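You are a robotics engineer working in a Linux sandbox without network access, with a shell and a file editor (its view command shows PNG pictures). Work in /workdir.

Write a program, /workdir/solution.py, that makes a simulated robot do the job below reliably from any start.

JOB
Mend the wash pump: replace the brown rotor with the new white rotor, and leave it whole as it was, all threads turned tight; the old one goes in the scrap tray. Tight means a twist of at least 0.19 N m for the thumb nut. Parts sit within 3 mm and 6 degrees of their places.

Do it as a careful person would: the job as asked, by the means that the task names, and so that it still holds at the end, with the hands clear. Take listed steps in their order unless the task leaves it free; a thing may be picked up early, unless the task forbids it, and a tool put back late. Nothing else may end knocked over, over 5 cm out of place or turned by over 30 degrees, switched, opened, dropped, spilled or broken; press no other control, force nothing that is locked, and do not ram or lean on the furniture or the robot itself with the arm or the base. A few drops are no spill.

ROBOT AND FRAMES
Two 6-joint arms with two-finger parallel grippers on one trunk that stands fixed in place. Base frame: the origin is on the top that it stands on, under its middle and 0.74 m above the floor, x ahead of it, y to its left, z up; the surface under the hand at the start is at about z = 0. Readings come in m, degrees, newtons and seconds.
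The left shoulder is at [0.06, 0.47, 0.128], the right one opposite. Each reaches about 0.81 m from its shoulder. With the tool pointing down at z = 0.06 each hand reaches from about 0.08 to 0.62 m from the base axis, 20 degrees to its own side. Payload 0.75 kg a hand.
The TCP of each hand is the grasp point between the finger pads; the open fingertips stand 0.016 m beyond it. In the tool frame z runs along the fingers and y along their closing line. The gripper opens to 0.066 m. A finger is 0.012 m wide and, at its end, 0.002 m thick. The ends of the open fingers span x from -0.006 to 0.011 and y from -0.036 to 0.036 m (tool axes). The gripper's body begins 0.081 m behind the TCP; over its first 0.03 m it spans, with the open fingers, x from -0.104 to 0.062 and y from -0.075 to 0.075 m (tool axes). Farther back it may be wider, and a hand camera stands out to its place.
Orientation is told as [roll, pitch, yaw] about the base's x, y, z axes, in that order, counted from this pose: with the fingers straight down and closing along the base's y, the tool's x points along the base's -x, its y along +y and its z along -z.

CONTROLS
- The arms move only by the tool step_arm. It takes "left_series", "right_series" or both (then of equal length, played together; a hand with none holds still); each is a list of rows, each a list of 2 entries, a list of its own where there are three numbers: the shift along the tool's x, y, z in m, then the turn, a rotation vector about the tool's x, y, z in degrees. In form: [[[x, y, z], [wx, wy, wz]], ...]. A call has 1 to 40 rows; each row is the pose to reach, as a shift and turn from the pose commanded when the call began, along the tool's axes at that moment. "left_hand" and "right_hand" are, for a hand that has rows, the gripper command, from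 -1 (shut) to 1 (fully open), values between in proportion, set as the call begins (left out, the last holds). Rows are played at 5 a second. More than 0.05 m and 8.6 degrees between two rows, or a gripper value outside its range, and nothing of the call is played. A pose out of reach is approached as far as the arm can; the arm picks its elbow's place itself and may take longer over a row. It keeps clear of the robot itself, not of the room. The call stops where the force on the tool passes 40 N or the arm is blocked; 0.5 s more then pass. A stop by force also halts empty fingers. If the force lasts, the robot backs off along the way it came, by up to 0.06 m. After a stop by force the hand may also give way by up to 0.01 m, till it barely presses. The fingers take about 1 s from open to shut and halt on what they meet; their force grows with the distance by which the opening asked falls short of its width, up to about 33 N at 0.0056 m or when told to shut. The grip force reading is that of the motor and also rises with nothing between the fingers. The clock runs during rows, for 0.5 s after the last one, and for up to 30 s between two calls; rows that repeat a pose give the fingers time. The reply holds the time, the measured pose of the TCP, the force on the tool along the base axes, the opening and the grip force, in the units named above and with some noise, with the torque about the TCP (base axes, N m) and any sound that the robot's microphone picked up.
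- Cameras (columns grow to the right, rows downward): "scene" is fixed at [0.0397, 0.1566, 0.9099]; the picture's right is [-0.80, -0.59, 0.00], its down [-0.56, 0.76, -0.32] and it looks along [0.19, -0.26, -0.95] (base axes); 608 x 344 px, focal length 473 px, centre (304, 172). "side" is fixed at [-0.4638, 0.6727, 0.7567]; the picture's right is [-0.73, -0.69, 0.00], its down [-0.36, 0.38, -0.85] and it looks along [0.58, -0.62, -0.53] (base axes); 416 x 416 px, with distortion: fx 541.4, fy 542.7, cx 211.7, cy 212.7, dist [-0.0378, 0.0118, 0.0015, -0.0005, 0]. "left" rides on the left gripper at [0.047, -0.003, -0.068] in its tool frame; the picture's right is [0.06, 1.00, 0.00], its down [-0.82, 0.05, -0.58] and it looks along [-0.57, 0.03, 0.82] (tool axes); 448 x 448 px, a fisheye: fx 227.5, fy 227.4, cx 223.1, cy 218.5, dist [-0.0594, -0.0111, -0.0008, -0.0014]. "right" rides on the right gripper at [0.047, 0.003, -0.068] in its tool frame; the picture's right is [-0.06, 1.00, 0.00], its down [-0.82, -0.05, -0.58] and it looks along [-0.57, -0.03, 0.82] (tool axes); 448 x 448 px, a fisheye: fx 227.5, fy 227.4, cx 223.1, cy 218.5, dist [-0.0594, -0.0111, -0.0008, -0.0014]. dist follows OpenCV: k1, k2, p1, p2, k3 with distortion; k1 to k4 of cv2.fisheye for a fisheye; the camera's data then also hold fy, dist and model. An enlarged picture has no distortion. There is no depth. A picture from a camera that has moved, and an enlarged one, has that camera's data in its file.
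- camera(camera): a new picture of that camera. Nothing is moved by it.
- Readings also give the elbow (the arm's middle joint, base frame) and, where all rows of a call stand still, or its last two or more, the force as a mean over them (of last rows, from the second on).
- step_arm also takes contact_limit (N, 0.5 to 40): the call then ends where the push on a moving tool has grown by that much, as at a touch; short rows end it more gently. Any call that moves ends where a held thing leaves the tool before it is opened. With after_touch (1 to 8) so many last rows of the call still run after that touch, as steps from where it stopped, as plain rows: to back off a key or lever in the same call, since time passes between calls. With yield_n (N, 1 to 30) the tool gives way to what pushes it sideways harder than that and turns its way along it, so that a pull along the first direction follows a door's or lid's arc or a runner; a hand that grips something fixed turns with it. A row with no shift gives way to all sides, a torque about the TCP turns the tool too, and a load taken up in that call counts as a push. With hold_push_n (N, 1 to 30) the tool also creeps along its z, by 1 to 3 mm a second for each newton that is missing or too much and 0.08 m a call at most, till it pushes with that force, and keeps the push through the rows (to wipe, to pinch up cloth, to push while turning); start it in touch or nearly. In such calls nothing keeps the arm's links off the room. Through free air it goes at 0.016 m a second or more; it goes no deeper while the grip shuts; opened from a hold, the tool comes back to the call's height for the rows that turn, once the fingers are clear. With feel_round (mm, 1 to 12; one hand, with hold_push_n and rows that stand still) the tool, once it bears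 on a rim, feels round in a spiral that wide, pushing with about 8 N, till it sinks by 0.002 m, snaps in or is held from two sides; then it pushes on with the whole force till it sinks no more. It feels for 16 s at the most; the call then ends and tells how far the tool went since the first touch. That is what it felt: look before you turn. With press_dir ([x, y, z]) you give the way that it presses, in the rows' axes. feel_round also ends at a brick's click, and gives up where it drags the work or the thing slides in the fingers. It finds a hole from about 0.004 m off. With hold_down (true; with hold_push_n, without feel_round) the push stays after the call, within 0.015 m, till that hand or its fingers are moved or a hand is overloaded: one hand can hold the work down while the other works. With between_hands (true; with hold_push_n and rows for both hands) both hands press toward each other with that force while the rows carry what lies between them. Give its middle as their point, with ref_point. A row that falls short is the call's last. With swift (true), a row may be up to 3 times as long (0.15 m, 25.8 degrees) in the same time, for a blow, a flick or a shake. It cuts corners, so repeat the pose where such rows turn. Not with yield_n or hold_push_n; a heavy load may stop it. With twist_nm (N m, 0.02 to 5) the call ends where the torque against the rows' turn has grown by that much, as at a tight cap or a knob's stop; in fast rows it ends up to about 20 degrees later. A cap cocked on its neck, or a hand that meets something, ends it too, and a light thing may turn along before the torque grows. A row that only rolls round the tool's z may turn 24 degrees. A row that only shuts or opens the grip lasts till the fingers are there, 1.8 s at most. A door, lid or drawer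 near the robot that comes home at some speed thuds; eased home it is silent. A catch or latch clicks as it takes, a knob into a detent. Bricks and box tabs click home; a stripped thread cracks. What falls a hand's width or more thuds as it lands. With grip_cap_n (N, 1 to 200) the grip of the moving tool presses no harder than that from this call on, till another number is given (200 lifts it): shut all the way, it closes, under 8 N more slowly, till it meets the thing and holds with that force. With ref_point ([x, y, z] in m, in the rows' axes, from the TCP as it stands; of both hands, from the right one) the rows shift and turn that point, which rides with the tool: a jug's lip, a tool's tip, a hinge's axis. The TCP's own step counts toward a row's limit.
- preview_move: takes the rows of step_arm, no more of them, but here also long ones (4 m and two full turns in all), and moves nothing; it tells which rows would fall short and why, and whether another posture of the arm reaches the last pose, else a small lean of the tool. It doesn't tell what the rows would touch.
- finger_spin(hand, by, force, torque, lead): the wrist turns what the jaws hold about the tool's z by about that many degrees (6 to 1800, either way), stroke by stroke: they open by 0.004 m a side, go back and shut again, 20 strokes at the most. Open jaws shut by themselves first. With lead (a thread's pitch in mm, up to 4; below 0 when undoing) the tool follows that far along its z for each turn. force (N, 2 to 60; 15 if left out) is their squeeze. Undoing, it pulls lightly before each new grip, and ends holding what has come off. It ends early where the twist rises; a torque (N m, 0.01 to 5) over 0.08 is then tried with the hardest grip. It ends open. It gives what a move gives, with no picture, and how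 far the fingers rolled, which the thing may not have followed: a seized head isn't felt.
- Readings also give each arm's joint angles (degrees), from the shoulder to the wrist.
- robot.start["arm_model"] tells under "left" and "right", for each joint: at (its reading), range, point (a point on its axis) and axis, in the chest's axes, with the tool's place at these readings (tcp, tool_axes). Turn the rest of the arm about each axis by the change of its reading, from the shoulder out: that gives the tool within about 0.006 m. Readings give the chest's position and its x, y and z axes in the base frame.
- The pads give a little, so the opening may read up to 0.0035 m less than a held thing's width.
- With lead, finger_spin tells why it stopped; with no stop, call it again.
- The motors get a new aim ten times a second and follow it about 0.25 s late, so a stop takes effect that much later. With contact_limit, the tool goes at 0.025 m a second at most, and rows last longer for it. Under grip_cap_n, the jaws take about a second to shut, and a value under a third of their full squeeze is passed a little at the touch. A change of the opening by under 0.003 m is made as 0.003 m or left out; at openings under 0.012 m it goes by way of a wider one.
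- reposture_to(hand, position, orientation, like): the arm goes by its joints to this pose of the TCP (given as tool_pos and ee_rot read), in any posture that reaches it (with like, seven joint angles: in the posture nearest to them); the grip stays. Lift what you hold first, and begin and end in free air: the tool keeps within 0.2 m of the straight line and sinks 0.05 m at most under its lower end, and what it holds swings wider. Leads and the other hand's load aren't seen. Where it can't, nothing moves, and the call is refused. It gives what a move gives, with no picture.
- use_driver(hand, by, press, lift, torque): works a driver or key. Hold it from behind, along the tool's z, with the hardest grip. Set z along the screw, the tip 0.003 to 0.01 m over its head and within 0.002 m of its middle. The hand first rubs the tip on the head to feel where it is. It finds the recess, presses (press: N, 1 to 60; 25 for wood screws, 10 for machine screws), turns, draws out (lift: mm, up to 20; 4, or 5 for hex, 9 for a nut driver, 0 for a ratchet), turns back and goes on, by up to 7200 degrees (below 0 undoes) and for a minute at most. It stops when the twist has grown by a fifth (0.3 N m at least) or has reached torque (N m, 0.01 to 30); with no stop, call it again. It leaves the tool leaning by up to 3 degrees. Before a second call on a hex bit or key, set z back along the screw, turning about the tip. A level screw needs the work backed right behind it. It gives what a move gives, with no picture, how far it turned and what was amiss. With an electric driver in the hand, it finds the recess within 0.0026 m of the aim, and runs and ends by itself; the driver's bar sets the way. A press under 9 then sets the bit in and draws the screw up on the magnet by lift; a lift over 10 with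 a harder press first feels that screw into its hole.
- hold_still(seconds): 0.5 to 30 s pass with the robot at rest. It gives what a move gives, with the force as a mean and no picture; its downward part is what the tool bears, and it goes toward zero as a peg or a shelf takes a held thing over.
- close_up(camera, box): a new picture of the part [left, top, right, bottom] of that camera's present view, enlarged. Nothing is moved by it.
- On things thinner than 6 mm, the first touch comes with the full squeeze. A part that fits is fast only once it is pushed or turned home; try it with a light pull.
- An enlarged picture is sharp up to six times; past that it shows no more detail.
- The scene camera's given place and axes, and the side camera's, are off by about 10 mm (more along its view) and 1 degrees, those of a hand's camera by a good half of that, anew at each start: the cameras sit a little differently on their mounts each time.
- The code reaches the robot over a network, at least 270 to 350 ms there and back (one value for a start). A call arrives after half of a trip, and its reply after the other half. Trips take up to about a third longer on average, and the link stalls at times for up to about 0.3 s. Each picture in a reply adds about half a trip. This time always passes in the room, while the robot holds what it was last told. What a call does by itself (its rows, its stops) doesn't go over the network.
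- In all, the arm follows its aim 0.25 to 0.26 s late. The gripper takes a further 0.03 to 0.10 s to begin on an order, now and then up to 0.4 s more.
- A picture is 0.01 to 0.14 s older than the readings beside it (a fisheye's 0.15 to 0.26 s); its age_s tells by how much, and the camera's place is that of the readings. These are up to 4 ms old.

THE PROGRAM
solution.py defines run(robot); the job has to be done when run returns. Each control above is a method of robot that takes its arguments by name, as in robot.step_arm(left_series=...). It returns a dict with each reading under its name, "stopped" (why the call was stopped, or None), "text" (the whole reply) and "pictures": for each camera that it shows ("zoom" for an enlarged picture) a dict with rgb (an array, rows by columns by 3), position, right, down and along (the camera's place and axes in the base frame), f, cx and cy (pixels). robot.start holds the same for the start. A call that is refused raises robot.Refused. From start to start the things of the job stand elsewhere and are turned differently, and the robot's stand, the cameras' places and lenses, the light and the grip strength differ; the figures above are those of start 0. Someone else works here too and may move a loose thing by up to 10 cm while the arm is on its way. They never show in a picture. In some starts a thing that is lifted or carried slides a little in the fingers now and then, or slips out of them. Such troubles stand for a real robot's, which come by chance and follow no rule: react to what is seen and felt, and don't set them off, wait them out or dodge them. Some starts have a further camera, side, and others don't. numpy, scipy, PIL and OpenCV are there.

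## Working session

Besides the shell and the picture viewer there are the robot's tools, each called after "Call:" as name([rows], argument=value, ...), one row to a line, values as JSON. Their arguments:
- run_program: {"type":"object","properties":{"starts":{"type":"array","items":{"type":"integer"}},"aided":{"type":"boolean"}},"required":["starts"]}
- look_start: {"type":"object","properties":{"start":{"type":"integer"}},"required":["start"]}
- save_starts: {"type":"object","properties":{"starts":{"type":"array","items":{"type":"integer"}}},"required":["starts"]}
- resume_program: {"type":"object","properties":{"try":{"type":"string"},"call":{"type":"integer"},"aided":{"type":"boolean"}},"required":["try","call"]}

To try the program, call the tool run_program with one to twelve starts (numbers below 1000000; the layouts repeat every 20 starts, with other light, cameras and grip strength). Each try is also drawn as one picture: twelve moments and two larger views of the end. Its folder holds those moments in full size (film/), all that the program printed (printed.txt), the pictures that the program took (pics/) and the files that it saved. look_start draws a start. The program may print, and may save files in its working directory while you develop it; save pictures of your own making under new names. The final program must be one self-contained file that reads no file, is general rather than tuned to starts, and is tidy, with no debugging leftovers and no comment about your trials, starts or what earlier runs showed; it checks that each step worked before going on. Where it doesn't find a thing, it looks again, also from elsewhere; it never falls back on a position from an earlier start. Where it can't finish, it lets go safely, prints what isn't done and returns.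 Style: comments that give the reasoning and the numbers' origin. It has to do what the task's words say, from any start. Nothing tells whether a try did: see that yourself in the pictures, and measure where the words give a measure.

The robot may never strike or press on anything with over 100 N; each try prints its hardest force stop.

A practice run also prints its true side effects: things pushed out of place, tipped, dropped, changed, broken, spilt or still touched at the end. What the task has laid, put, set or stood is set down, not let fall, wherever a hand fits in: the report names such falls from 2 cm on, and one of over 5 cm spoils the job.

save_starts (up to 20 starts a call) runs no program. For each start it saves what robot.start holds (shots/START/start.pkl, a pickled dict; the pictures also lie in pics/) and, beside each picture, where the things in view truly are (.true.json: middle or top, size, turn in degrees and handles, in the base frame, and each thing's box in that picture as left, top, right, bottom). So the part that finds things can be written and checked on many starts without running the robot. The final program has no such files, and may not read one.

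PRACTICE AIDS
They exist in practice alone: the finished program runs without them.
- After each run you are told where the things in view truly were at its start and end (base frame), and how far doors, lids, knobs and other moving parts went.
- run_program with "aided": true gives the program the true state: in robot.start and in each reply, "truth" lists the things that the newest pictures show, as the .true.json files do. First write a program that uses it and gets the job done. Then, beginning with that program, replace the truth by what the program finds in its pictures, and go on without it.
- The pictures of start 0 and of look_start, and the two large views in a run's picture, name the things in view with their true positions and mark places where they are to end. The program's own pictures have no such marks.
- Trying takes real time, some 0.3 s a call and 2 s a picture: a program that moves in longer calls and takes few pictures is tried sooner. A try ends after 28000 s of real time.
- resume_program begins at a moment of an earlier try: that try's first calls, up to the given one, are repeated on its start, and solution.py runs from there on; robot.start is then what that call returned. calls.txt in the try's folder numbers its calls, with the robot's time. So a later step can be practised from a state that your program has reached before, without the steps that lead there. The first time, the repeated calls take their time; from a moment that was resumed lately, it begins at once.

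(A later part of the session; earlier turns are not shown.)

```bash
cd /workdir; ls; ls dev; wc -l src/*; cat src/70_mend.py
```

```text
dev
pics
runs
shots
solution.py
src
start0
summ.py
b.sh
ba0.py
base.py
c1.py
drops.py
drops_all.pkl
e1.py
e2.py
e3.py
e4.py
e5.py
e6.py
e7.py
e8.py
ed.py
exp_drop.py
exp_slip.py
job.py
kin.py
lay.py
lf.py
lp.py
m1.py
m2.py
m3.py
m4.py
m5.py
m6.py
m7.py
m8.py
m9.py
mock.py
mont.py
prof.py
res.py
resume.py
rig.py
rig2.py
rig3.py
solution_018.py
src_v16
src_v18
src_v20
src_v21
src_v22
src_v23
t1.py
t10.py
t11.py
t12.py
t13.pkl
t13.py
t14.py
t15.py
t16.py
t17.py
t18.py
t19.py
t2.py
t20.py
t21.py
t22.py
t23.py
t24.py
t25.py
t26.py
t27.py
t28.py
t29.py
t3.py
t30.py
t31.py
t32.py
t33.py
t34.py
t35.py
t36.py
t37.py
t38.py
t39.py
t4.py
t40.py
t5.py
t6.py
t7.py
t8.py
t9.py
tools.py
tr.py
track.py
tt.py
vf.py
views.pkl
x1.py
x2.py
xb.sh
    92 src/10_geometry.py
   296 src/20_picture.py
   310 src/30_parts.py
   317 src/40_arm.py
   189 src/50_bench.py
   247 src/60_job.py
   589 src/70_mend.py
  2040 total


# ---------------------------------------------------------------------------
# The job.
# ---------------------------------------------------------------------------

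STROKE = 300.0    # of the wrist's 340 degrees
PITCH = 1.0       # the studs are M6
NUT_DOWN = 90.0   # the height of a nut's foot on the housing
NUT_WAIST = 3.0   # on a stud the fingertips go this near a nut's foot: the pads are wider farther up
TIGHT = 0.3       # N m: the 0.19 asked for, and three times the noise of the reading


def opening(girth):
    return min(66.0, girth + 11)


class Repair(Crew):

    def __init__(self, robot):
        super().__init__(robot)
        self.nuts = [Nut("first thumb nut"), Nut("second thumb nut")]
        self.housing, self.ring = Housing("housing"), Ring("diffuser ring")
        self.old_rotor, self.new_rotor = Rotor("brown rotor", "tan"), Rotor("white rotor", "white", "black")
        self.bench.things += self.nuts + [self.housing, self.ring, self.old_rotor, self.new_rotor]
        self.tray = None
        self.failed_holds = []   # since the last grasp that worked
        self.layings = 0         # how often a fallen part has been put down on its side
        for nut, stud in zip(self.nuts, STUDS):
            nut.stud, nut.twist = stud, 0.0

    # --- finding parts ---

    def seat_of(self, part):
        return self.motor.pose @ pose((0, getattr(part, "stud", 0), part.seat))

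    def on_pump(self, part):
        return np.abs(carry(inverse(self.plate.pose), part.middle)[:2]).max() < 70 and part.middle[2] > 45

    def on_stud(self, part):
        return isinstance(part, Nut) and part.stands and length((part.middle - self.seat_of(part)[:3, 3])[:2]) < 3

    def able(self, part):
        """The arms that can bring a part where it belongs; the left first, since it has the bare side of the bench.

        The right arm alone reaches the tray. A hand can point straight down up to 545 from
        its shoulder, and a rotor may be held aslant, which adds 100.
        """
        seat, reach = self.seat_of(part)[:3, 3], 645 if isinstance(part, Rotor) else 545
        arms = [arm for arm in (self.left, self.right) if length((seat - arm.shoulder)[:2]) < reach]
        return [self.right] if part is self.old_rotor else arms or [self.nearer_arm(seat)]

    def arm_for(self, part, place):
        """The nearer arm, unless only the other is able and gets there without stretching or reaching past the mast."""
        able, nearer = self.able(part), self.nearer_arm(place)
        if length((place - self.plate.pose[:3, 3])[:2]) < 60:
            return able[0]
        past_mast = distances(self.mast.pose[None, :3, 3], [(*able[0].shoulder[:2], *place[:2], 80, -99, 99)])[0] < 0
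        return nearer if nearer in able or past_mast or length((place - able[0].shoulder)[:2]) > 560 else able[0]

    def recheck(self, arm, part):
        if self.on_pump(part):
            self.see_pump(arm)
        tilt = 1 if part.stands else 4
        return self.sight(arm, part, [4, 4, 3, tilt, tilt, 4], depths=(0, -5, 5))

    def spots(self, picture, part):
        """Where a part's colour shows, except on its twin, the mast and the leaflet; what lies just before these comes last."""
        tall, eye = (self.mast, self.leaflet), picture.pose[:3, 3]
        spots, low = spots_like(picture, part, self.bench.tops(tall)), self.bench.known(tall)
        for twin in self.bench.known([part]):
            if type(twin) is type(part):
                spots = spots[np.linalg.norm((spots - twin.middle)[:, :2], axis=1) > 1.3 * part.radius]
        spots = spots[~self.bench.hides(spots, eye, low, 0)]
        behind = eye + (spots - eye) * (eye[2] - 1) / (eye[2] - spots[:, 2:])   # where their rays meet the bench
        return spots[np.argsort(self.bench.hides(behind, eye, low, 0), kind="stable")]

    def judge(self, arm, picture, part, guesses):
        """Fit guesses and give each a worth: edges that match, less those that do not, weighed by the colour inside."""
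        colours, fits = part.colours(picture), []
        for guess in guesses:
            on_end = abs(guess[2, 2]) > 0.999
            fit = self.fit(arm, picture, part, guess, [6, 6, 4] + ([1, 1, 10] if on_end else [8, 8, 8]), 30)
            inside, seen = picture.read(colours, carry(fit.pose, part.skin(-3)))
            fit.colour = (inside * seen).sum() / max(1, seen.sum())
            fit.worth = fit.count * (2 - 1 / max(fit.share * (1 + fit.colour) / 2, 0.01)) * (1.15 if on_end else 1)
            fits.append(fit)
        return fits

    def candidates(self, arm, picture, part, guesses):
        """The few best fits that differ. If none is good, the part may lean on something, so more attitudes are tried."""
        fits = self.judge(arm, picture, part, guesses)
        best = max(fits, key=lambda fit: fit.count)
        if 0.3 < best.share < 0.75:
            fits += self.judge(arm, picture, part, part.tipped(best.pose, part.heart, (20, 40)))
        fits = sorted([fit for fit in fits if fit.share > 0.4 and fit.count >= 20 and fit.colour > 0.15], key=lambda fit: -fit.worth)
        return [fits[k] for k in part.distinct([fit.pose for fit in fits], 4)]

    def identify(self, arm, part, place, guesses=None):
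        """Whether the part lies near a place, as seen from two sides; if so its pose is noted."""
        self.look_at(arm, place, 160)
        if guesses:
            self.see_pump(arm)
        else:
            spots = self.spots(arm.picture(), part)
            misses = np.linalg.norm((spots - place)[:, :2], axis=1)
            if not (misses < 45).any():
                return False
            place = spots[np.argmin(misses)]
        picture = arm.picture(box_about(place, part.span + 22))
        guesses = guesses or likely_poses(picture, part, place, np.unique([0, place[2] - part.heart]))
        firsts = self.candidates(arm, picture, part, guesses)
        if not firsts:
            return False
        place = carry(firsts[0].pose, part.heart * UP)
        self.look_at(arm, place, 160, 75, 80)
        seconds = self.judge(arm, arm.picture(box_about(place, part.span + 22)), part, [fit.pose for fit in firsts])
        note("identify", part.name, place, *[f"| t{tilt_of(a.pose):.0f} y{yaw_of(a.pose):.0f} z{a.pose[2, 3]:.0f} {a.share:.2f}/{b.share:.2f} c{a.colour:.2f}/{b.colour:.2f} {a.worth + b.worth:.0f}" for a, b in zip(firsts, seconds)])
        first, second = max(zip(firsts, seconds), key=lambda pair: pair[0].worth + pair[1].worth)
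        if first.worth + second.worth < 0 or second.count < 20:
            return False
        part.pose = second.pose
        return True

    def search(self, part):
        """Ever more poses at which a part seems to be: as last seen, in its seat, near where it was lost, anywhere."""
        if part.pose is not None:
            if part.stands:
                yield
            part.lose()
        tried = []
        if part.lost_at is not None:
            arm, seat = self.use(self.arm_for(part, part.lost_at)), self.seat_of(part)
            in_seat = [raised(seat, up) for up in np.arange(0, part.entry + 5, 8)]
            in_seat += part.tipped(raised(seat, part.entry - 5), 0, [22])   # cocked where it first meets its guides
            if length((part.lost_at - seat[:3, 3])[:2]) < 40 and self.identify(arm, part, carry(seat, part.heart * UP), in_seat):
                yield
                part.pose = None
            self.overlook(self.use(arm), part.lost_at)
        for picture in self.wide_pictures():
            spots = [spot for spot in self.spots(picture, part) if all(length((spot - old)[:2]) > 20 for old in tried)]
            for spot in [spot for spot in spots if 170 < length(self.arm_for(part, spot).shoulder - spot) < 680][:3]:
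                tried.append(spot)
                if self.identify(self.use(self.arm_for(part, spot)), part, spot):
                    yield
                    part.pose = None

    def find(self, part):
        """Bring an arm over a part and measure where it is now. Gives that arm."""
        for _ in self.search(part):
            arm = self.use(self.arm_for(part, part.middle))
            self.look_at(arm, part.top)
            if self.recheck(arm, part) or not part.stands:   # a fallen part has just been seen from two sides
                if not self.on_pump(part):
                    self.survey(arm)
                return arm
        raise Trouble(f"the {part.name} is nowhere to be seen")

    # --- picking up and setting down ---

    def clearance(self, tool, part):
        """How far a hand has to rise for its fingertips to be well over a part."""
        return part.top[2] - carry(tool, (0, 0, TIP))[2] + 16

    def poses_for(self, arm, goal, hold, exact=False, wound=0.0):
        """The tool's poses that bring a part to a goal; unless exact, at any spin of the part."""
        if exact:
            return [goal @ hold]
        natural = arm.outward(goal[:3, 3]) + wound - arm.wound(goal @ hold)
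        return [goal @ upright((0, 0, 0), natural + spin) @ hold for spin in SPINS]

    def untried(self, tool):
        return all(length(gap(tool, failed)) > 14 for failed in self.failed_holds)

    def plan_hold(self, arm, part, goal):
        """How to take a part that stands, so that the hand has room both where it is and where it has to go."""
        best, most = None, -ROOM
        width, lift = opening(part.girth), part.entry + 35
        natural = arm.outward(part.middle) - yaw_of(part.pose)
        spins = [0, 180, 30, -30, 150, -150, 90, -90] if part is self.housing else [natural + spin for spin in SPINS]
        for lean in LEANS:
            for spin in spins:
                hold = part.hold(lean, spin)
                room = self.choose(arm, filter(self.untried, [part.level @ hold]), width, [part], lift)[1]
                if goal is not None and room > most:
                    room = min(room, self.choose(arm, self.poses_for(arm, goal, hold, part.symmetry), width, [part], lift)[1])
                if room > most + 0.5:
                    best, most = part.level @ hold, room
                if most >= ROOM:
                    return best
        return self.plan_hold(arm, part, None) if best is None and goal is not None else best

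    def plan_righting(self, arm, part):
        """How to take a fallen part, and its width there. The hand slants toward its top, so that slanting the other way stands it up.

        That turns it by a right angle at most, so a part on its head is first laid on its side.
        One that is hemmed in is taken wherever the fingers fit, to be put down in the open.
        """
        def tools(leans, point, girth, endwise):
            for lean, spin in product([lean for lean in leans if not endwise or abs(lean) == 90], SPINS):
                hold = part.hold(lean, level + spin + 180 * (lean > 0), point, endwise)
                if tilt_of(part.pose @ hold) > 180 - SLANT:
                    short = max(0.0, 2.5 - lowest_tip(part.pose @ hold, opening(girth)))
                    tool = raised(part.pose @ hold, short)
                    closes = distances(carry(hold, hand_points(girth + 3)), part.solids).min() > 0   # on nothing else of it
                    if short < 6 and closes and self.untried(tool) and arm.reaches(tool @ pose((0, 0, -90))):
                        yield tool

        leans = sorted(range(-178, 179, 4), key=lambda lean: (max(abs(lean), 38), abs(abs(lean) - tilt_of(part.pose) / 2)))
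        good, poor = [lean for lean in leans if abs(lean) < 100], [lean for lean in leans if abs(lean) > 100]
        level = np.degrees(np.arctan2(part.pose[2, 1], part.pose[2, 0]))   # at this spin the fingers close along a level line
        best, most = None, -ROOM
        for leans, (point, girth, endwise) in product((good, poor), [(None, part.girth, False)] + part.spare_grips):
            tool, room = self.choose(arm, tools(leans, point, girth, endwise), opening(girth), lift=60, enough=2)
            if room > most:
                best, most = (tool, girth), room
            if most > 0.5:
                break
        if best is None:
            raise Trouble(f"there is no room to take the {part.name}")
        return best

    def straddle(self, arm, part, tool, girth):
        """Bring the open fingers round a part, with a last look on the way in case it has been moved."""
        back = UP if part.stands else tool[:3, 2] / tool[2, 2]   # a fallen part may overhang the place where it is taken
        over = shifted(tool, self.clearance(tool, part) * back)
        arm.fingers(opening(girth))
        self.travel(arm, over)
        arm.settle(over, 2.5, 4)
        before = part.middle
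        if not self.recheck(arm, part):
            raise Trouble(f"the {part.name} is no longer where it was")
        tool = shifted(tool, part.middle - before)
        arm.glide(tool)
        arm.settle(tool)

    def grasp(self, arm, part, girth):
        arm.fingers(0)
        if not girth - 5 < arm.width < girth + 1.7:   # the pads give a little
            raise Trouble(f"the fingers have not closed on the {part.name}")
        arm.held, arm.held_width, part.grip = part, arm.width, inverse(arm.tool) @ part.pose

    def lift(self, arm, part):
        """Draw a part straight up till it is free of its guides, and see how it sits in the fingers."""
        start = arm.tool
        for height in (12, part.entry + 22) if self.on_pump(part) else (25,):
            arm.glide(raised(start, height))
            if arm.tool[2, 3] < start[2, 3] + max(2, height - 17):   # a stretched arm trails by over a centimetre
                arm.glide(start)
                self.release(arm, part)
                raise Trouble(f"the {part.name} does not come free")
        self.feel(arm)

    def feel(self, arm):
        """Measure how the held part sits in the fingers, where it may have slid or swung."""
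        part = arm.held
        if not (self.sight(arm, part, [2, 2, 4, 3, 3, 2], 40, (0, 6, 12)) or self.sight(arm, part, [4, 4, 6, 12, 12, 6], 70, (0, 8, 16))):
< truncated lines 371-383 >
... 2].min()

        part = arm.held
        goal, floor = tool @ part.grip, bottom(tool)
        self.travel(arm, raised(tool, 35))
        self.feel(arm)
        if tilt_of(tool @ part.grip) > tilt_of(goal) + 8:
            raise Trouble(f"the {part.name} has swung in the fingers")
        tool = raised(tool, floor - bottom(tool))
        arm.move(raised(tool, 14), speed=60)
        arm.settle(raised(tool, 10), 3, 2.5)
        arm.glide(raised(tool, -4), 12)
        if bottom(arm.tool) > floor + 7:
            raise Trouble(f"something is in the way under the {part.name}")
        self.release(arm, part)
        if tilt_of(goal) > 5:   # it has toppled one way or the other
            self.look_at(arm, part.middle, 200)
            part.lose()

    def parking(self, arm):
        """The middle of where an arm puts parts down: between the pump and its shoulder."""
        pump = self.plate.pose[:3, 3]
        return pump + 170 * unit((arm.shoulder + (150, 0, 0) - pump) * (1, 1, 0))

    def park(self, arm):
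        """Put the held part on bare bench where an able arm can take it, upright if the grip allows."""
        part, able = arm.held, self.able(arm.held)
        near = self.parking(arm) if arm in able else np.array([280.0, 0, 0])   # both arms reach there
        # One that stays on its side has to be taken again with the opposite slant. So it is laid across
        # the arm, which slants to either side alike, and differently each time in case something is in the way.
        wound = (90, -90, 60, -120, 120, -60)[self.layings % 6] * (part.lean > 100)
        self.layings += part.lean > 100
        for margin, slant in product((35, 12), (SLANT - 2, SLANT - 8, 25, 10)):
            places = [place for place in self.bench.free_places(part, near, margin)
                      if 200 < length(place - arm.shoulder) < 640 and place[0] > 60 and self.arm_for(part, place) in able]
            hold = part.landing(slant) @ inverse(part.grip)
            for place in places[:120:1 if part.lean < 10 else 3]:
                tools = self.poses_for(arm, upright(place), hold, wound=wound)
                if part.stands:   # unturned, it can be put back just as it was taken
                    tools = [upright(place, yaw_of(part.pose)) @ hold] + ([] if part.symmetry and slant > 30 else tools)
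                enough = np.clip(lowest_tip(tools[0], opening(arm.width)) - 0.5, 0, ROOM)
                tool, room = self.choose(arm, tools, opening(arm.width), lift=60, enough=enough)
                if room >= enough:
                    return self.set_down(arm, tool)
        raise Trouble(f"there is no free place for the {part.name}")

    def seat(self, arm, wound=0.0):
        """Lower the held part into the pump, with the wrist wound as asked where the part's spin is free.

        Tells whether that can be done as the part is held.
        """
        part = arm.held
        options = self.poses_for(arm, self.seat_of(part), inverse(part.grip), part.symmetry, wound)
        tool, room = self.choose(arm, options, opening(part.girth), lift=part.entry + 35)
        if room < -ROOM:
            return False
        spin = yaw_of(inverse(self.seat_of(part)) @ tool @ part.grip)
        self.travel(arm, raised(tool, part.entry + 32))
        for attempt in range(5):
            arm.settle(raised(tool, part.entry + 32), 3, 4)
            if not self.feel(arm):
                return False
            self.see_pump(arm)
            goal = self.seat_of(part) @ upright((0, 0, 0), spin)
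            tool = goal @ inverse(part.grip)
            if self.room(arm, tool, opening(part.girth), loaded=False) < -ROOM:
                return False
            arm.glide(raised(tool, part.entry + 5))
            arm.settle(raised(tool, part.entry + 3), 0.35, 1.5, part.grip[:3, 3])
            for height, allowed in ((part.entry - 8.5, 4.0), (-2.5, 4.5))[:1 if part.entry < 10 else 2]:
                arm.glide(raised(tool, height), 10)
                arm.shake_to(raised(tool, height))
                self.feel(arm)
                note("down", part.name, gap(part.pose, goal))
                if part.pose[2, 3] > goal[2, 3] + height + allowed:
                    break
            else:
                return True
            arm.glide(raised(tool, part.entry + 32))
        print(f"the {part.name} does not go in; taking it anew")
        return False

    def see_tray(self):
        for picture in self.wide_pictures():
            self.tray = find_tray(picture)
            if self.tray is not None:
                return True
        raise Trouble("the scrap tray is nowhere to be seen")

    def scrap(self, arm):
        """Stand the held part in the middle of the tray. Tells whether that can be done as it is held."""
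        self.see_tray()
        self.use(arm)
        tool, room = self.choose(arm, self.poses_for(arm, upright(self.tray), inverse(arm.held.grip)), lift=60)
        if room > -ROOM:
            self.set_down(arm, tool)
        return room > -ROOM

    # --- the nuts ---

    def at_nut(self, nut, yaw):
        return pointing_down(nut.pose[:3, 3] + (NUT_WAIST + TIP) * UP, yaw)

    def straddle_nut(self, arm, nut, way):
        """Bring the open fingers round a nut on its stud, ready for a stroke: way is 1 to undo, -1 to do up."""
        self.straddle(arm, nut, self.at_nut(nut, arm.outward(nut.middle) - way * STROKE / 2), nut.girth)

    def stroke(self, arm, nut, way, pace, **options):
        """Turn the nut as far as the wrist goes and look how high it is. Tells whether a twist ended the stroke."""
        by = arm.outward(nut.middle) + way * STROKE / 2 - arm.wound(arm.tool)
        by = way * np.clip(way * by, 1, 36 * pace)
        stopped = arm.roll(by, pace, 0, PITCH * by / 360, **options)
        if abs(arm.width - nut.girth + 0.8) > 2.5 or not self.sight(arm, nut, [1, 1, 2, 0.3, 0.3, 1], 0):
            raise Trouble(f"the fingers have lost the {nut.name}")
        if way < 0 and not stopped:
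            arm.drag.append(arm.reading("torque")[2])
        note("stroke", way, pace, bool(stopped), nut.pose[2, 3], carry(inverse(arm.tool), nut.middle), arm.reading("torque")[2])
        return stopped

    def swing_back(self, arm, nut, way):
        """Let go and turn back for the next stroke; the joints' friction lets the hand creep, so centre it anew."""
        yaw = arm.outward(nut.middle) - way * STROKE / 2
        arm.roll(yaw - arm.wound(arm.tool), 23, opening(nut.girth))
        miss = gap(self.at_nut(nut, yaw), arm.tool)
        if length(miss[:2]) > 1.5 or abs(miss[2]) > 2.5:
            arm.settle(self.at_nut(nut, yaw), 1.0, 2.2)

    def unscrew(self, arm, nut):
        """Turn a nut up till it is off its thread, with a stroke to spare, and keep hold of it."""
        self.straddle_nut(arm, nut, 1)
        spare = 0
        for count in range(14):
            self.stroke(arm, nut, 1, 10 if count == 0 or nut.pose[2, 3] < NUT_DOWN + 0.8 else 23)   # slowly while it may be stiff
            spare += nut.pose[2, 3] > nut.seat - 0.8
            if spare > 2:
                return self.grasp(arm, nut, nut.girth)
            self.swing_back(arm, nut, 1)
        raise Trouble(f"the {nut.name} does not come undone")

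    def tighten(self, arm, nut):
        """The last few degrees. Tells whether the twist, less the wrist's friction, has reached TIGHT.

        A nut that stands fast rolls out of the fingers unless it lies in the middle of the pads.
        """
        arm.fingers(opening(nut.girth))
        yaw = max(arm.wound(arm.tool), arm.outward(nut.middle) - STROKE / 2 + 90)
        arm.settle(self.at_nut(nut, yaw) @ pose((-PAD_MIDDLE, 0, 0)))
        arm.fingers(0)
        if arm.roll(-45, 3, twist_nm=0.7 * TIGHT):
            for _ in range(8):
                arm.roll(-3, 1.5)   # the twist grows by 0.012 N m a degree
                nut.twist = arm.reading("torque")[2] - np.median(arm.drag or [0.1])
                note("twist", nut.twist, arm.wound(arm.tool) - yaw, arm.width, carry(inverse(arm.tool), nut.middle))
                if nut.twist >= TIGHT:
                    return True
        return False

    def screw_down(self, arm, nut):
        """Turn a nut down its stud, slowly near the end, where a late stop would tear the fingers off it."""
        arm.held = None
        for _ in range(18):
            low = nut.pose[2, 3] < NUT_DOWN + 1.8
            if self.stroke(arm, nut, -1, 8 if low else 23, twist_nm=0.07 if low else 0.15) and low and self.tighten(arm, nut):
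                return self.release(arm, nut)
            self.swing_back(arm, nut, -1)
        raise Trouble(f"the {nut.name} does not come tight")

    # --- the steps ---

    def back_off(self, arm):
        """After trouble: give up a part that is gone, and get the hand up into free air."""
        if arm.has_lost:
            arm.held.lose()
            arm.held = None
        if not arm.held:
            arm.fingers(min(66, max(arm.width + 11, 36)))
        if arm.tool[2, 3] < 170:
            arm.glide(raised(arm.tool, 40), 30)

    def persist(self, attempt, troubled=False):
        """Repeat an attempt till it tells that its aim is reached, or till one trouble keeps coming back."""
        troubles = []
        for _ in range(25):
            try:
                if troubled and self.working:
                    self.back_off(self.working)
                troubled = False
                if attempt():
                    return
            except Trouble as trouble:
                troubled = True
                troubles.append(str(trouble))
                if troubles.count(str(trouble)) > 2 and not isinstance(trouble, Slip):
                    raise
                print(f"{trouble}; trying again")
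        raise Trouble("attempt after attempt has failed")

    def take(self, arm, part, goal):
        if self.on_stud(part):
            self.unscrew(arm, part)
        else:
            tool = self.plan_hold(arm, part, goal) if part.stands else None
            tool, girth = self.plan_righting(arm, part) if tool is None else (tool, part.girth)
            self.failed_holds.append(tool)
            self.straddle(arm, part, tool, girth)
            self.grasp(arm, part, girth)
            self.failed_holds.clear()
        self.lift(arm, part)

    def move_part(self, part, done, put=None, goal=None):
        """One attempt to bring a part somewhere. Tells whether it was there already.

        A part that is held askew or by the wrong arm is put down on the bench, to be taken anew.
        """
        if not self.working.held:
            arm = self.find(part)
            if done(part):
                return True
            self.take(self.use(arm), part, goal)
        arm = self.working
        well_held = arm in self.able(part) and part.lean < 40 and abs(arm.width - part.girth) < 5
        if not (put and well_held and put(arm)):
            self.park(arm)
        return False

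    def take_off(self, part):
        return self.move_part(part, lambda part: part.stands and part.pose[2, 3] < 5)

    def in_tray(self, part):
        if self.on_pump(part):
            return False
        self.overlook(self.working, part.middle)
        self.see_tray()
        return length((part.middle - self.tray)[:2]) < 55   # half the tray's width

    def throw_away(self, part):
        return self.move_part(part, self.in_tray, self.scrap, upright(self.tray))

    def seated(self, part):
        off = six_of(inverse(self.seat_of(part)) @ part.pose)
        note("check", part.name, off)
        spun = part.symmetry and (off[5] + part.symmetry / 2) % part.symmetry - part.symmetry / 2
        return length(off[:2]) < 2 and off[2] < 2.5 and tilt_of(part.pose) < 3 and abs(spun) < 5.5

    def put_in(self, part):
        def put(arm):
            if self.seat(arm):
                self.release(arm, part)
            return not arm.held

        return self.move_part(part, self.seated, put, self.seat_of(part))

    def screw_on(self, nut):
        def put(arm):
            if nut.lean > 6 or not self.seat(arm, STROKE / 2):   # the wrist has to turn about the stud
                return False
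            self.screw_down(arm, nut)
            return True

        if self.move_part(nut, self.on_stud, put, self.seat_of(nut)):
            self.straddle_nut(self.working, nut, -1)
            self.screw_down(self.working, nut)
        return nut.twist >= TIGHT

    def check_tight(self, nut):
        """The second nut draws the housing down further, which can slacken the first."""
        arm = self.find(nut)
        self.straddle(arm, nut, self.at_nut(nut, arm.outward(nut.middle)) @ pose((-PAD_MIDDLE, 0, 0)), nut.girth)
        tight = self.tighten(arm, nut)
        self.release(arm, nut)
        return tight

    def prepare(self):
        self.set_up()
        for part in (self.housing, self.ring, self.old_rotor):
            part.pose = self.seat_of(part)
        for nut in self.nuts:
            nut.pose = raised(self.seat_of(nut), NUT_DOWN - nut.seat)
        return True

    def find_room(self):
        arm = self.use(self.left)
        self.look_at(arm, self.parking(arm), 330, 0)
        self.see_plate(arm)
        return self.survey(arm)

    def leave(self):
        """Put down what may still be held, and take the hand away."""
        arm = self.working
        if arm and arm.held:
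            self.park(arm)
        if arm:
            self.travel(arm, self.rest_pose(arm))
        return True

    def steps(self):
        """The job in the leaflet's order: what is to be done, and an attempt at it."""
        return ([("find the pump", self.prepare), ("find the white rotor", partial(self.find, self.new_rotor)),
                 ("find the scrap tray", self.see_tray), ("find bare bench for the parts", self.find_room)]
                + [(f"take off the {part.name}", partial(self.take_off, part)) for part in self.nuts + [self.housing, self.ring]]
                + [("put the brown rotor in the scrap tray", partial(self.throw_away, self.old_rotor))]
                + [(f"put in the {part.name}", partial(self.put_in, part)) for part in (self.new_rotor, self.ring, self.housing)]
                + [(f"screw on the {nut.name}", partial(self.screw_on, nut)) for nut in self.nuts]
                + [(f"check that the {nut.name} is tight", partial(self.check_tight, nut)) for nut in self.nuts[:1]]
                + [("take the hands away", self.leave)])


def run(robot):
    repair = Repair(robot)
    steps = repair.steps()
    try:
        while steps:
            repair.persist(steps[0][1])
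            steps.pop(0)
    except Trouble as trouble:
        print(f"Stopped, since {trouble}. Not done: {', '.join(name for name, _ in steps)}.")
        with suppress(Trouble):
            repair.persist(repair.leave, troubled=True)
    else:
        print("The pump is mended; twist on the nuts: " + " and ".join(f"{nut.twist:.2f} N m" for nut in repair.nuts))
```

```bash
cd /workdir; cat src/60_job.py
```

```text
# ---------------------------------------------------------------------------
# Looking and moving about.
# ---------------------------------------------------------------------------

SPINS = [0] + [sign * spin for spin in range(15, 181, 15) for sign in (1, -1)][:-1]
LEANS = (0, 12, 24, -12, 35, -24)
SLANT = 47   # any farther from upright, and the hand's camera or body meets the bench
ROOM = 4.0   # the gap that is enough for a careful move; a quick one keeps four times that


def raised(tool, by):
    return shifted(tool, by * UP)


def box_about(place, half):
    return np.asarray(place) + half * np.array([[x, y, 0] for x in (-1, 1) for y in (-1, 1)])


class Crew:
    """Both arms and what they know of the bench. One arm works while the other waits at its side."""

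    def __init__(self, robot):
        self.link = Link(robot)
        self.left, self.right = Arm(self.link, "left"), Arm(self.link, "right")
        self.plate, self.motor = Plate("plate"), Motor("motor")
        self.mast, self.leaflet = Mast("mast", np.eye(4)), Leaflet("leaflet")
        self.bench = Bench([self.plate, self.motor, self.mast, self.leaflet])
        self.working = None

    # --- moving ---

    def room(self, arm, tool, width=None, ignore=(), loaded=True):
        load = carry(arm.held.grip, arm.held.skin()) if arm.held and loaded else None
        room = self.bench.room(arm, tool, width or arm.width, [arm.held, *ignore], load)
        for part in self.bench.things:
            if part.pose is None and part.lost_at is not None:   # it may lie on any low thing: keep high where that can be done
                lower = raised(tool, -max(60, 1.5 * part.height))
                room = min(room, max(-2, self.bench.room(arm, lower, width or arm.width, [arm.held, self.mast, self.leaflet], load)))
        return room

    def choose(self, arm, tools, width=None, ignore=(), lift=0.0, enough=ROOM):
        """The first of some poses that is in reach and has room, or else the roomiest; and its room.

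        With lift, the pose must be in reach that much higher too, and have room to back out and to go on rising.
        """
        best, most = None, -np.inf
        for tool in tools:
            room, ways_out = np.inf, [raised(tool, up) for up in (lift / 2, lift, lift + 70)] + [tool @ pose((0, 0, -back)) for back in (25, 70)]
            for tried in [tool] + (ways_out if lift else []):
                room = min(room, self.room(arm, tried, width, ignore, loaded=False))
                if room <= most + 0.5:
                    break
            else:
                if arm.reaches(tool) and (not lift or arm.reaches(raised(tool, lift))):
                    best, most = tool, room
                    if room >= enough:
                        break
        return best, most

    def tightest(self, arm, route):
        """The least room along a route. Going straight up or down, as onto a part, is not judged."""
        least = np.inf
        for start, end in zip(route, route[1:]):
            way, turned = gap(end, start)[:3], abs(arm.wound(end) - arm.wound(start))
            if length(way[:2]) > 2 or turned > 2 or length(start[:3, 2] - end[:3, 2]) > 0.05:
                shares = np.linspace(0, 1, 2 + int(max(length(way) / 12, turned / 8)))
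                least = min(least, *(self.room(arm, arm.between(start, end, share)) for share in shares))
        return least

    def way_up(self, arm, tool, height, nearer, unwound):
        """A route from a pose up to a height and nearer the shoulder. Under the mast, it goes sideways first."""
        def above(height, nearer=0, unwound=False):
            place = np.r_[tool[:2, 3], max(height, tool[2, 3])]
            axes = swing(-UP, tool[:3, 2]) @ pointing_down(place, arm.outward(place))[:3, :3] if unwound else tool[:3, :3]
            inward = unit((arm.shoulder - place) * (1, 1, 0))
            return next(filter(arm.reaches, (pose(place + step * inward, axes) for step in range(nearer, 300, 20))), None)

        middles = [[above(min(height, 130)), above(height)]]   # at 130 the fingertips are over the studs
        middles += [[above(low), above(low, nearer)] for low in (130, 0) if nearer]
        top = above(height, nearer, unwound)
        routes = [[corner for corner in (tool, *middle, top) if corner is not None] for middle in middles]
        return max(routes, key=partial(self.tightest, arm)) if nearer else routes[0]

    def travel(self, arm, target):
        """Go up, across and down, no higher than needed. Round the mast, go nearer the shoulder with the wrist unwound."""
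        start, best, most = arm.tool, None, -np.inf
        wanted = min(4 * ROOM, max(ROOM, min(self.room(arm, raised(tool, 60)) for tool in (start, target)) - 2))
        for detour, extra in product(((0, False), (0, True), (60, True), (140, True)), (0, 25, 50, 80, 120, 170)):
            out, back = (self.way_up(arm, tool, max(start[2, 3], target[2, 3]) + extra, *detour) for tool in (start, target))
            room = self.tightest(arm, out + back[::-1])
            if room > most + 1:
                best, most = out + back[::-1], room
            if room >= wanted:
                break
        if most < -ROOM:
            raise Trouble(f"the {arm.side} arm has no clear way")
        corners = [start]
        for tool, after in zip(best[1:], best[2:]):
            if length(gap(tool, corners[-1])) + length(gap(after, tool)) > length(gap(after, corners[-1])) + 1:
                corners.append(tool)
        arm.move(*corners[1:], target)

    def rest_pose(self, arm):
        return pointing_down((arm.shoulder[0] + 240, arm.shoulder[1], 240))

    def use(self, arm):
        if self.working not in (None, arm):
            self.travel(self.working, self.rest_pose(self.working))
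        self.working = arm
        if not arm.learnt:
            self.calibrate(arm)
        return arm

    def look_at(self, arm, place, height=150.0, aside=35.0, spin=0):
        """Bring the camera over a place: a little short of it, so that the sides of things show too."""
        def tools(distance):
            for lean in LEANS:
                for offset in SPINS[:13] if lean else SPINS:
                    ahead = turn([0, 0, arm.outward(place) + spin + offset])
                    axes = ahead @ turn([0, -lean, 0]) @ FINGERS_DOWN
                    eye = place + ahead @ turn([0, -lean, 0]) @ (-aside, 0, distance)
                    yield pose(eye - axes @ arm.mount()[:3, 3], axes)

        for extra in (0, 35, 70, 110):
            tool, room = self.choose(arm, tools(height + extra), enough=4 * ROOM)
            if room >= 0:
                break
        else:
            raise Trouble(f"the {arm.side} hand cannot get over a place to look at it")
        if not arm.held:
            arm.fingers(66)
        self.travel(arm, tool)

    # --- looking ---

    def fit(self, arm, picture, thing, guess, slack, reach=0, depths=(0,)):
        """Fit a thing's outline, less what the fingers and the other things hide of it."""
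        def outline(view):
            eye = inverse(view)[:3, 3]
            rows = thing.outline(eye)
            rows = rows[~behind_fingers(carry(arm.mount() @ view, np.vstack([eye, rows[:, :3]])), arm.width)]
            in_room = carry(guess, np.vstack([eye, rows[:, :3]]))
            return rows[~self.bench.hides(in_room[1:], in_room[0], [thing, self.plate], 0.5)]

        fit = best_fit(picture, outline, inverse(picture.pose) @ guess, slack, reach, depths, thing.rough)
        fit.pose = picture.pose @ thing.refined(picture, fit.view)
        return fit

    def sight(self, arm, thing, slack, reach=25, depths=(0,), least=0.5):
        """Look closely at a thing where it should be, and note where it is. Tells whether it is there."""
        picture = arm.picture(carry(thing.pose, thing.skin(5)))
        fit = self.fit(arm, picture, thing, thing.pose, slack, reach, depths)
        if fit.share < least or fit.count < 15:
            return False
        thing.pose = fit.pose
        return True

    def see_plate(self, arm, guess=None):
        """Correct the arm's idea of its pose by the plate. Tells whether the plate was seen well."""
        guess = self.plate.pose if guess is None else guess
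        picture = arm.picture(carry(guess, box_about((0, 0, 8), 78)))
        fit = self.fit(arm, picture, self.plate, guess, [15, 15, 15, 4, 4, 4], 60, (0, -10, 10, -20, 20))
        if fit.share < 0.6 or fit.count < 50:
            return False
        arm.learn(picture, self.plate, fit)
        return True

    def see_pump(self, arm):
        self.see_plate(arm)
        self.sight(arm, self.motor, [0.7, 0.7, 0.1, 0.05, 0.05, 0.8], 0)

    def survey(self, arm):
        picture = arm.picture()
        self.bench.survey(picture)
        return picture

    def scene_pictures(self):
        """The fixed camera's whole view, then an enlargement of the bench between the arms."""
        data = self.link.call("camera", camera="scene")["pictures"]["scene"]
        grey = bench_grey(data["rgb"])
        whole = Picture(data, grey)
        if self.leaflet.pose is None:
            self.leaflet.pose = find_leaflet(whole)
        yield whole
        corners = whole.pixels(carry(inverse(whole.pose), box_about((220, 50, 0), 200)))
        box = np.clip([corners.min(0), corners.max(0)], 0, whole.size).astype(int).ravel().tolist()
        yield Picture(self.link.call("close_up", camera="scene", box=box)["pictures"]["zoom"], grey)

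    def nearer_arm(self, place):
        return min((self.left, self.right), key=lambda arm: length(arm.shoulder - place))

    def overlook(self, arm, place):
        """A wide picture from on high, taken as near a place as the arm gets with ease."""
        away = (place - arm.shoulder) * (1, 1, 0)
        self.look_at(arm, arm.shoulder * (1, 1, 0) + unit(away) * np.clip(length(away), 220, 510), 330, 0)
        return self.survey(arm)

    def wide_pictures(self):
        """Ever more views of the bench: the working hand's, the fixed camera's, then both hands' from on high."""
        if self.working:
            yield self.survey(self.working)
            self.travel(self.working, self.rest_pose(self.working))
        yield from self.scene_pictures()
        for place in np.array([(250, 200, 0), (250, -200, 0), (280, 20, 0), (80, 230, 0), (80, -230, 0), (350, 400, 0)]):
            arm = self.nearer_arm(place)
            if self.plate.pose is not None:
                self.use(arm)
            elif self.working:
                self.travel(self.working, self.rest_pose(self.working))
            self.working = arm
            yield self.overlook(arm, place)

    def set_up(self):
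        """Move the arms out of the fixed camera's view and find the pump, which fixes the frame."""
        for arm in (self.left, self.right):
            arm.fingers(66)
            arm.move(shifted(self.rest_pose(arm), max(0.0, arm.tool[2, 3] - 240) * UP), self.rest_pose(arm))
        for picture in self.wide_pictures():
            self.plate.pose = self.motor.pose = find_pump(picture)
            if self.plate.pose is not None:
                return
        raise Trouble("the pump is nowhere to be seen")

    def calibrate(self, arm):
        """Find where the camera sits on the hand, then learn the arm's errors from views of the plate."""
        for turned in (0, 60, -60, 120):
            self.travel(arm, self.rest_pose(arm) @ upright((0, 0, 0), turned))
            picture = arm.picture(carry(arm.tool, [(x, y, TIP - 5) for x in (-15, 20) for y in (-50, 50)]))
            fit = best_fit(picture, lambda view: finger_outline(arm.width), inverse(arm.told_mount),
                           [8, 8, 8, 0.5, 0.5, 0.5], 60, (0, -8, 8, -16, 16))
            if fit.share > 0.75:
                arm.finger_mount = inverse(fit.view)
                break
        else:
            raise Trouble(f"the {arm.side} camera does not show the fingers")
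        views = 0
        for height, aside, spin in ((290, 40, 0), (230, 110, 0), (240, 10, 70), (240, 10, -70), (300, 80, 40), (200, 40, 0)):
            if views < 4:
                self.look_at(arm, self.plate.pose[:3, 3], height, aside, spin)
                views += self.see_plate(arm, None if arm.learnt else find_pump(arm.picture()))
                if arm.learnt:
                    self.survey(arm)
        if views < 2:
            raise Trouble(f"the {arm.side} camera does not show the pump's plate")
        self.mast.pose = pose(np.mean([each.errors[8:11] for each in (self.left, self.right) if each.learnt], axis=0))
```

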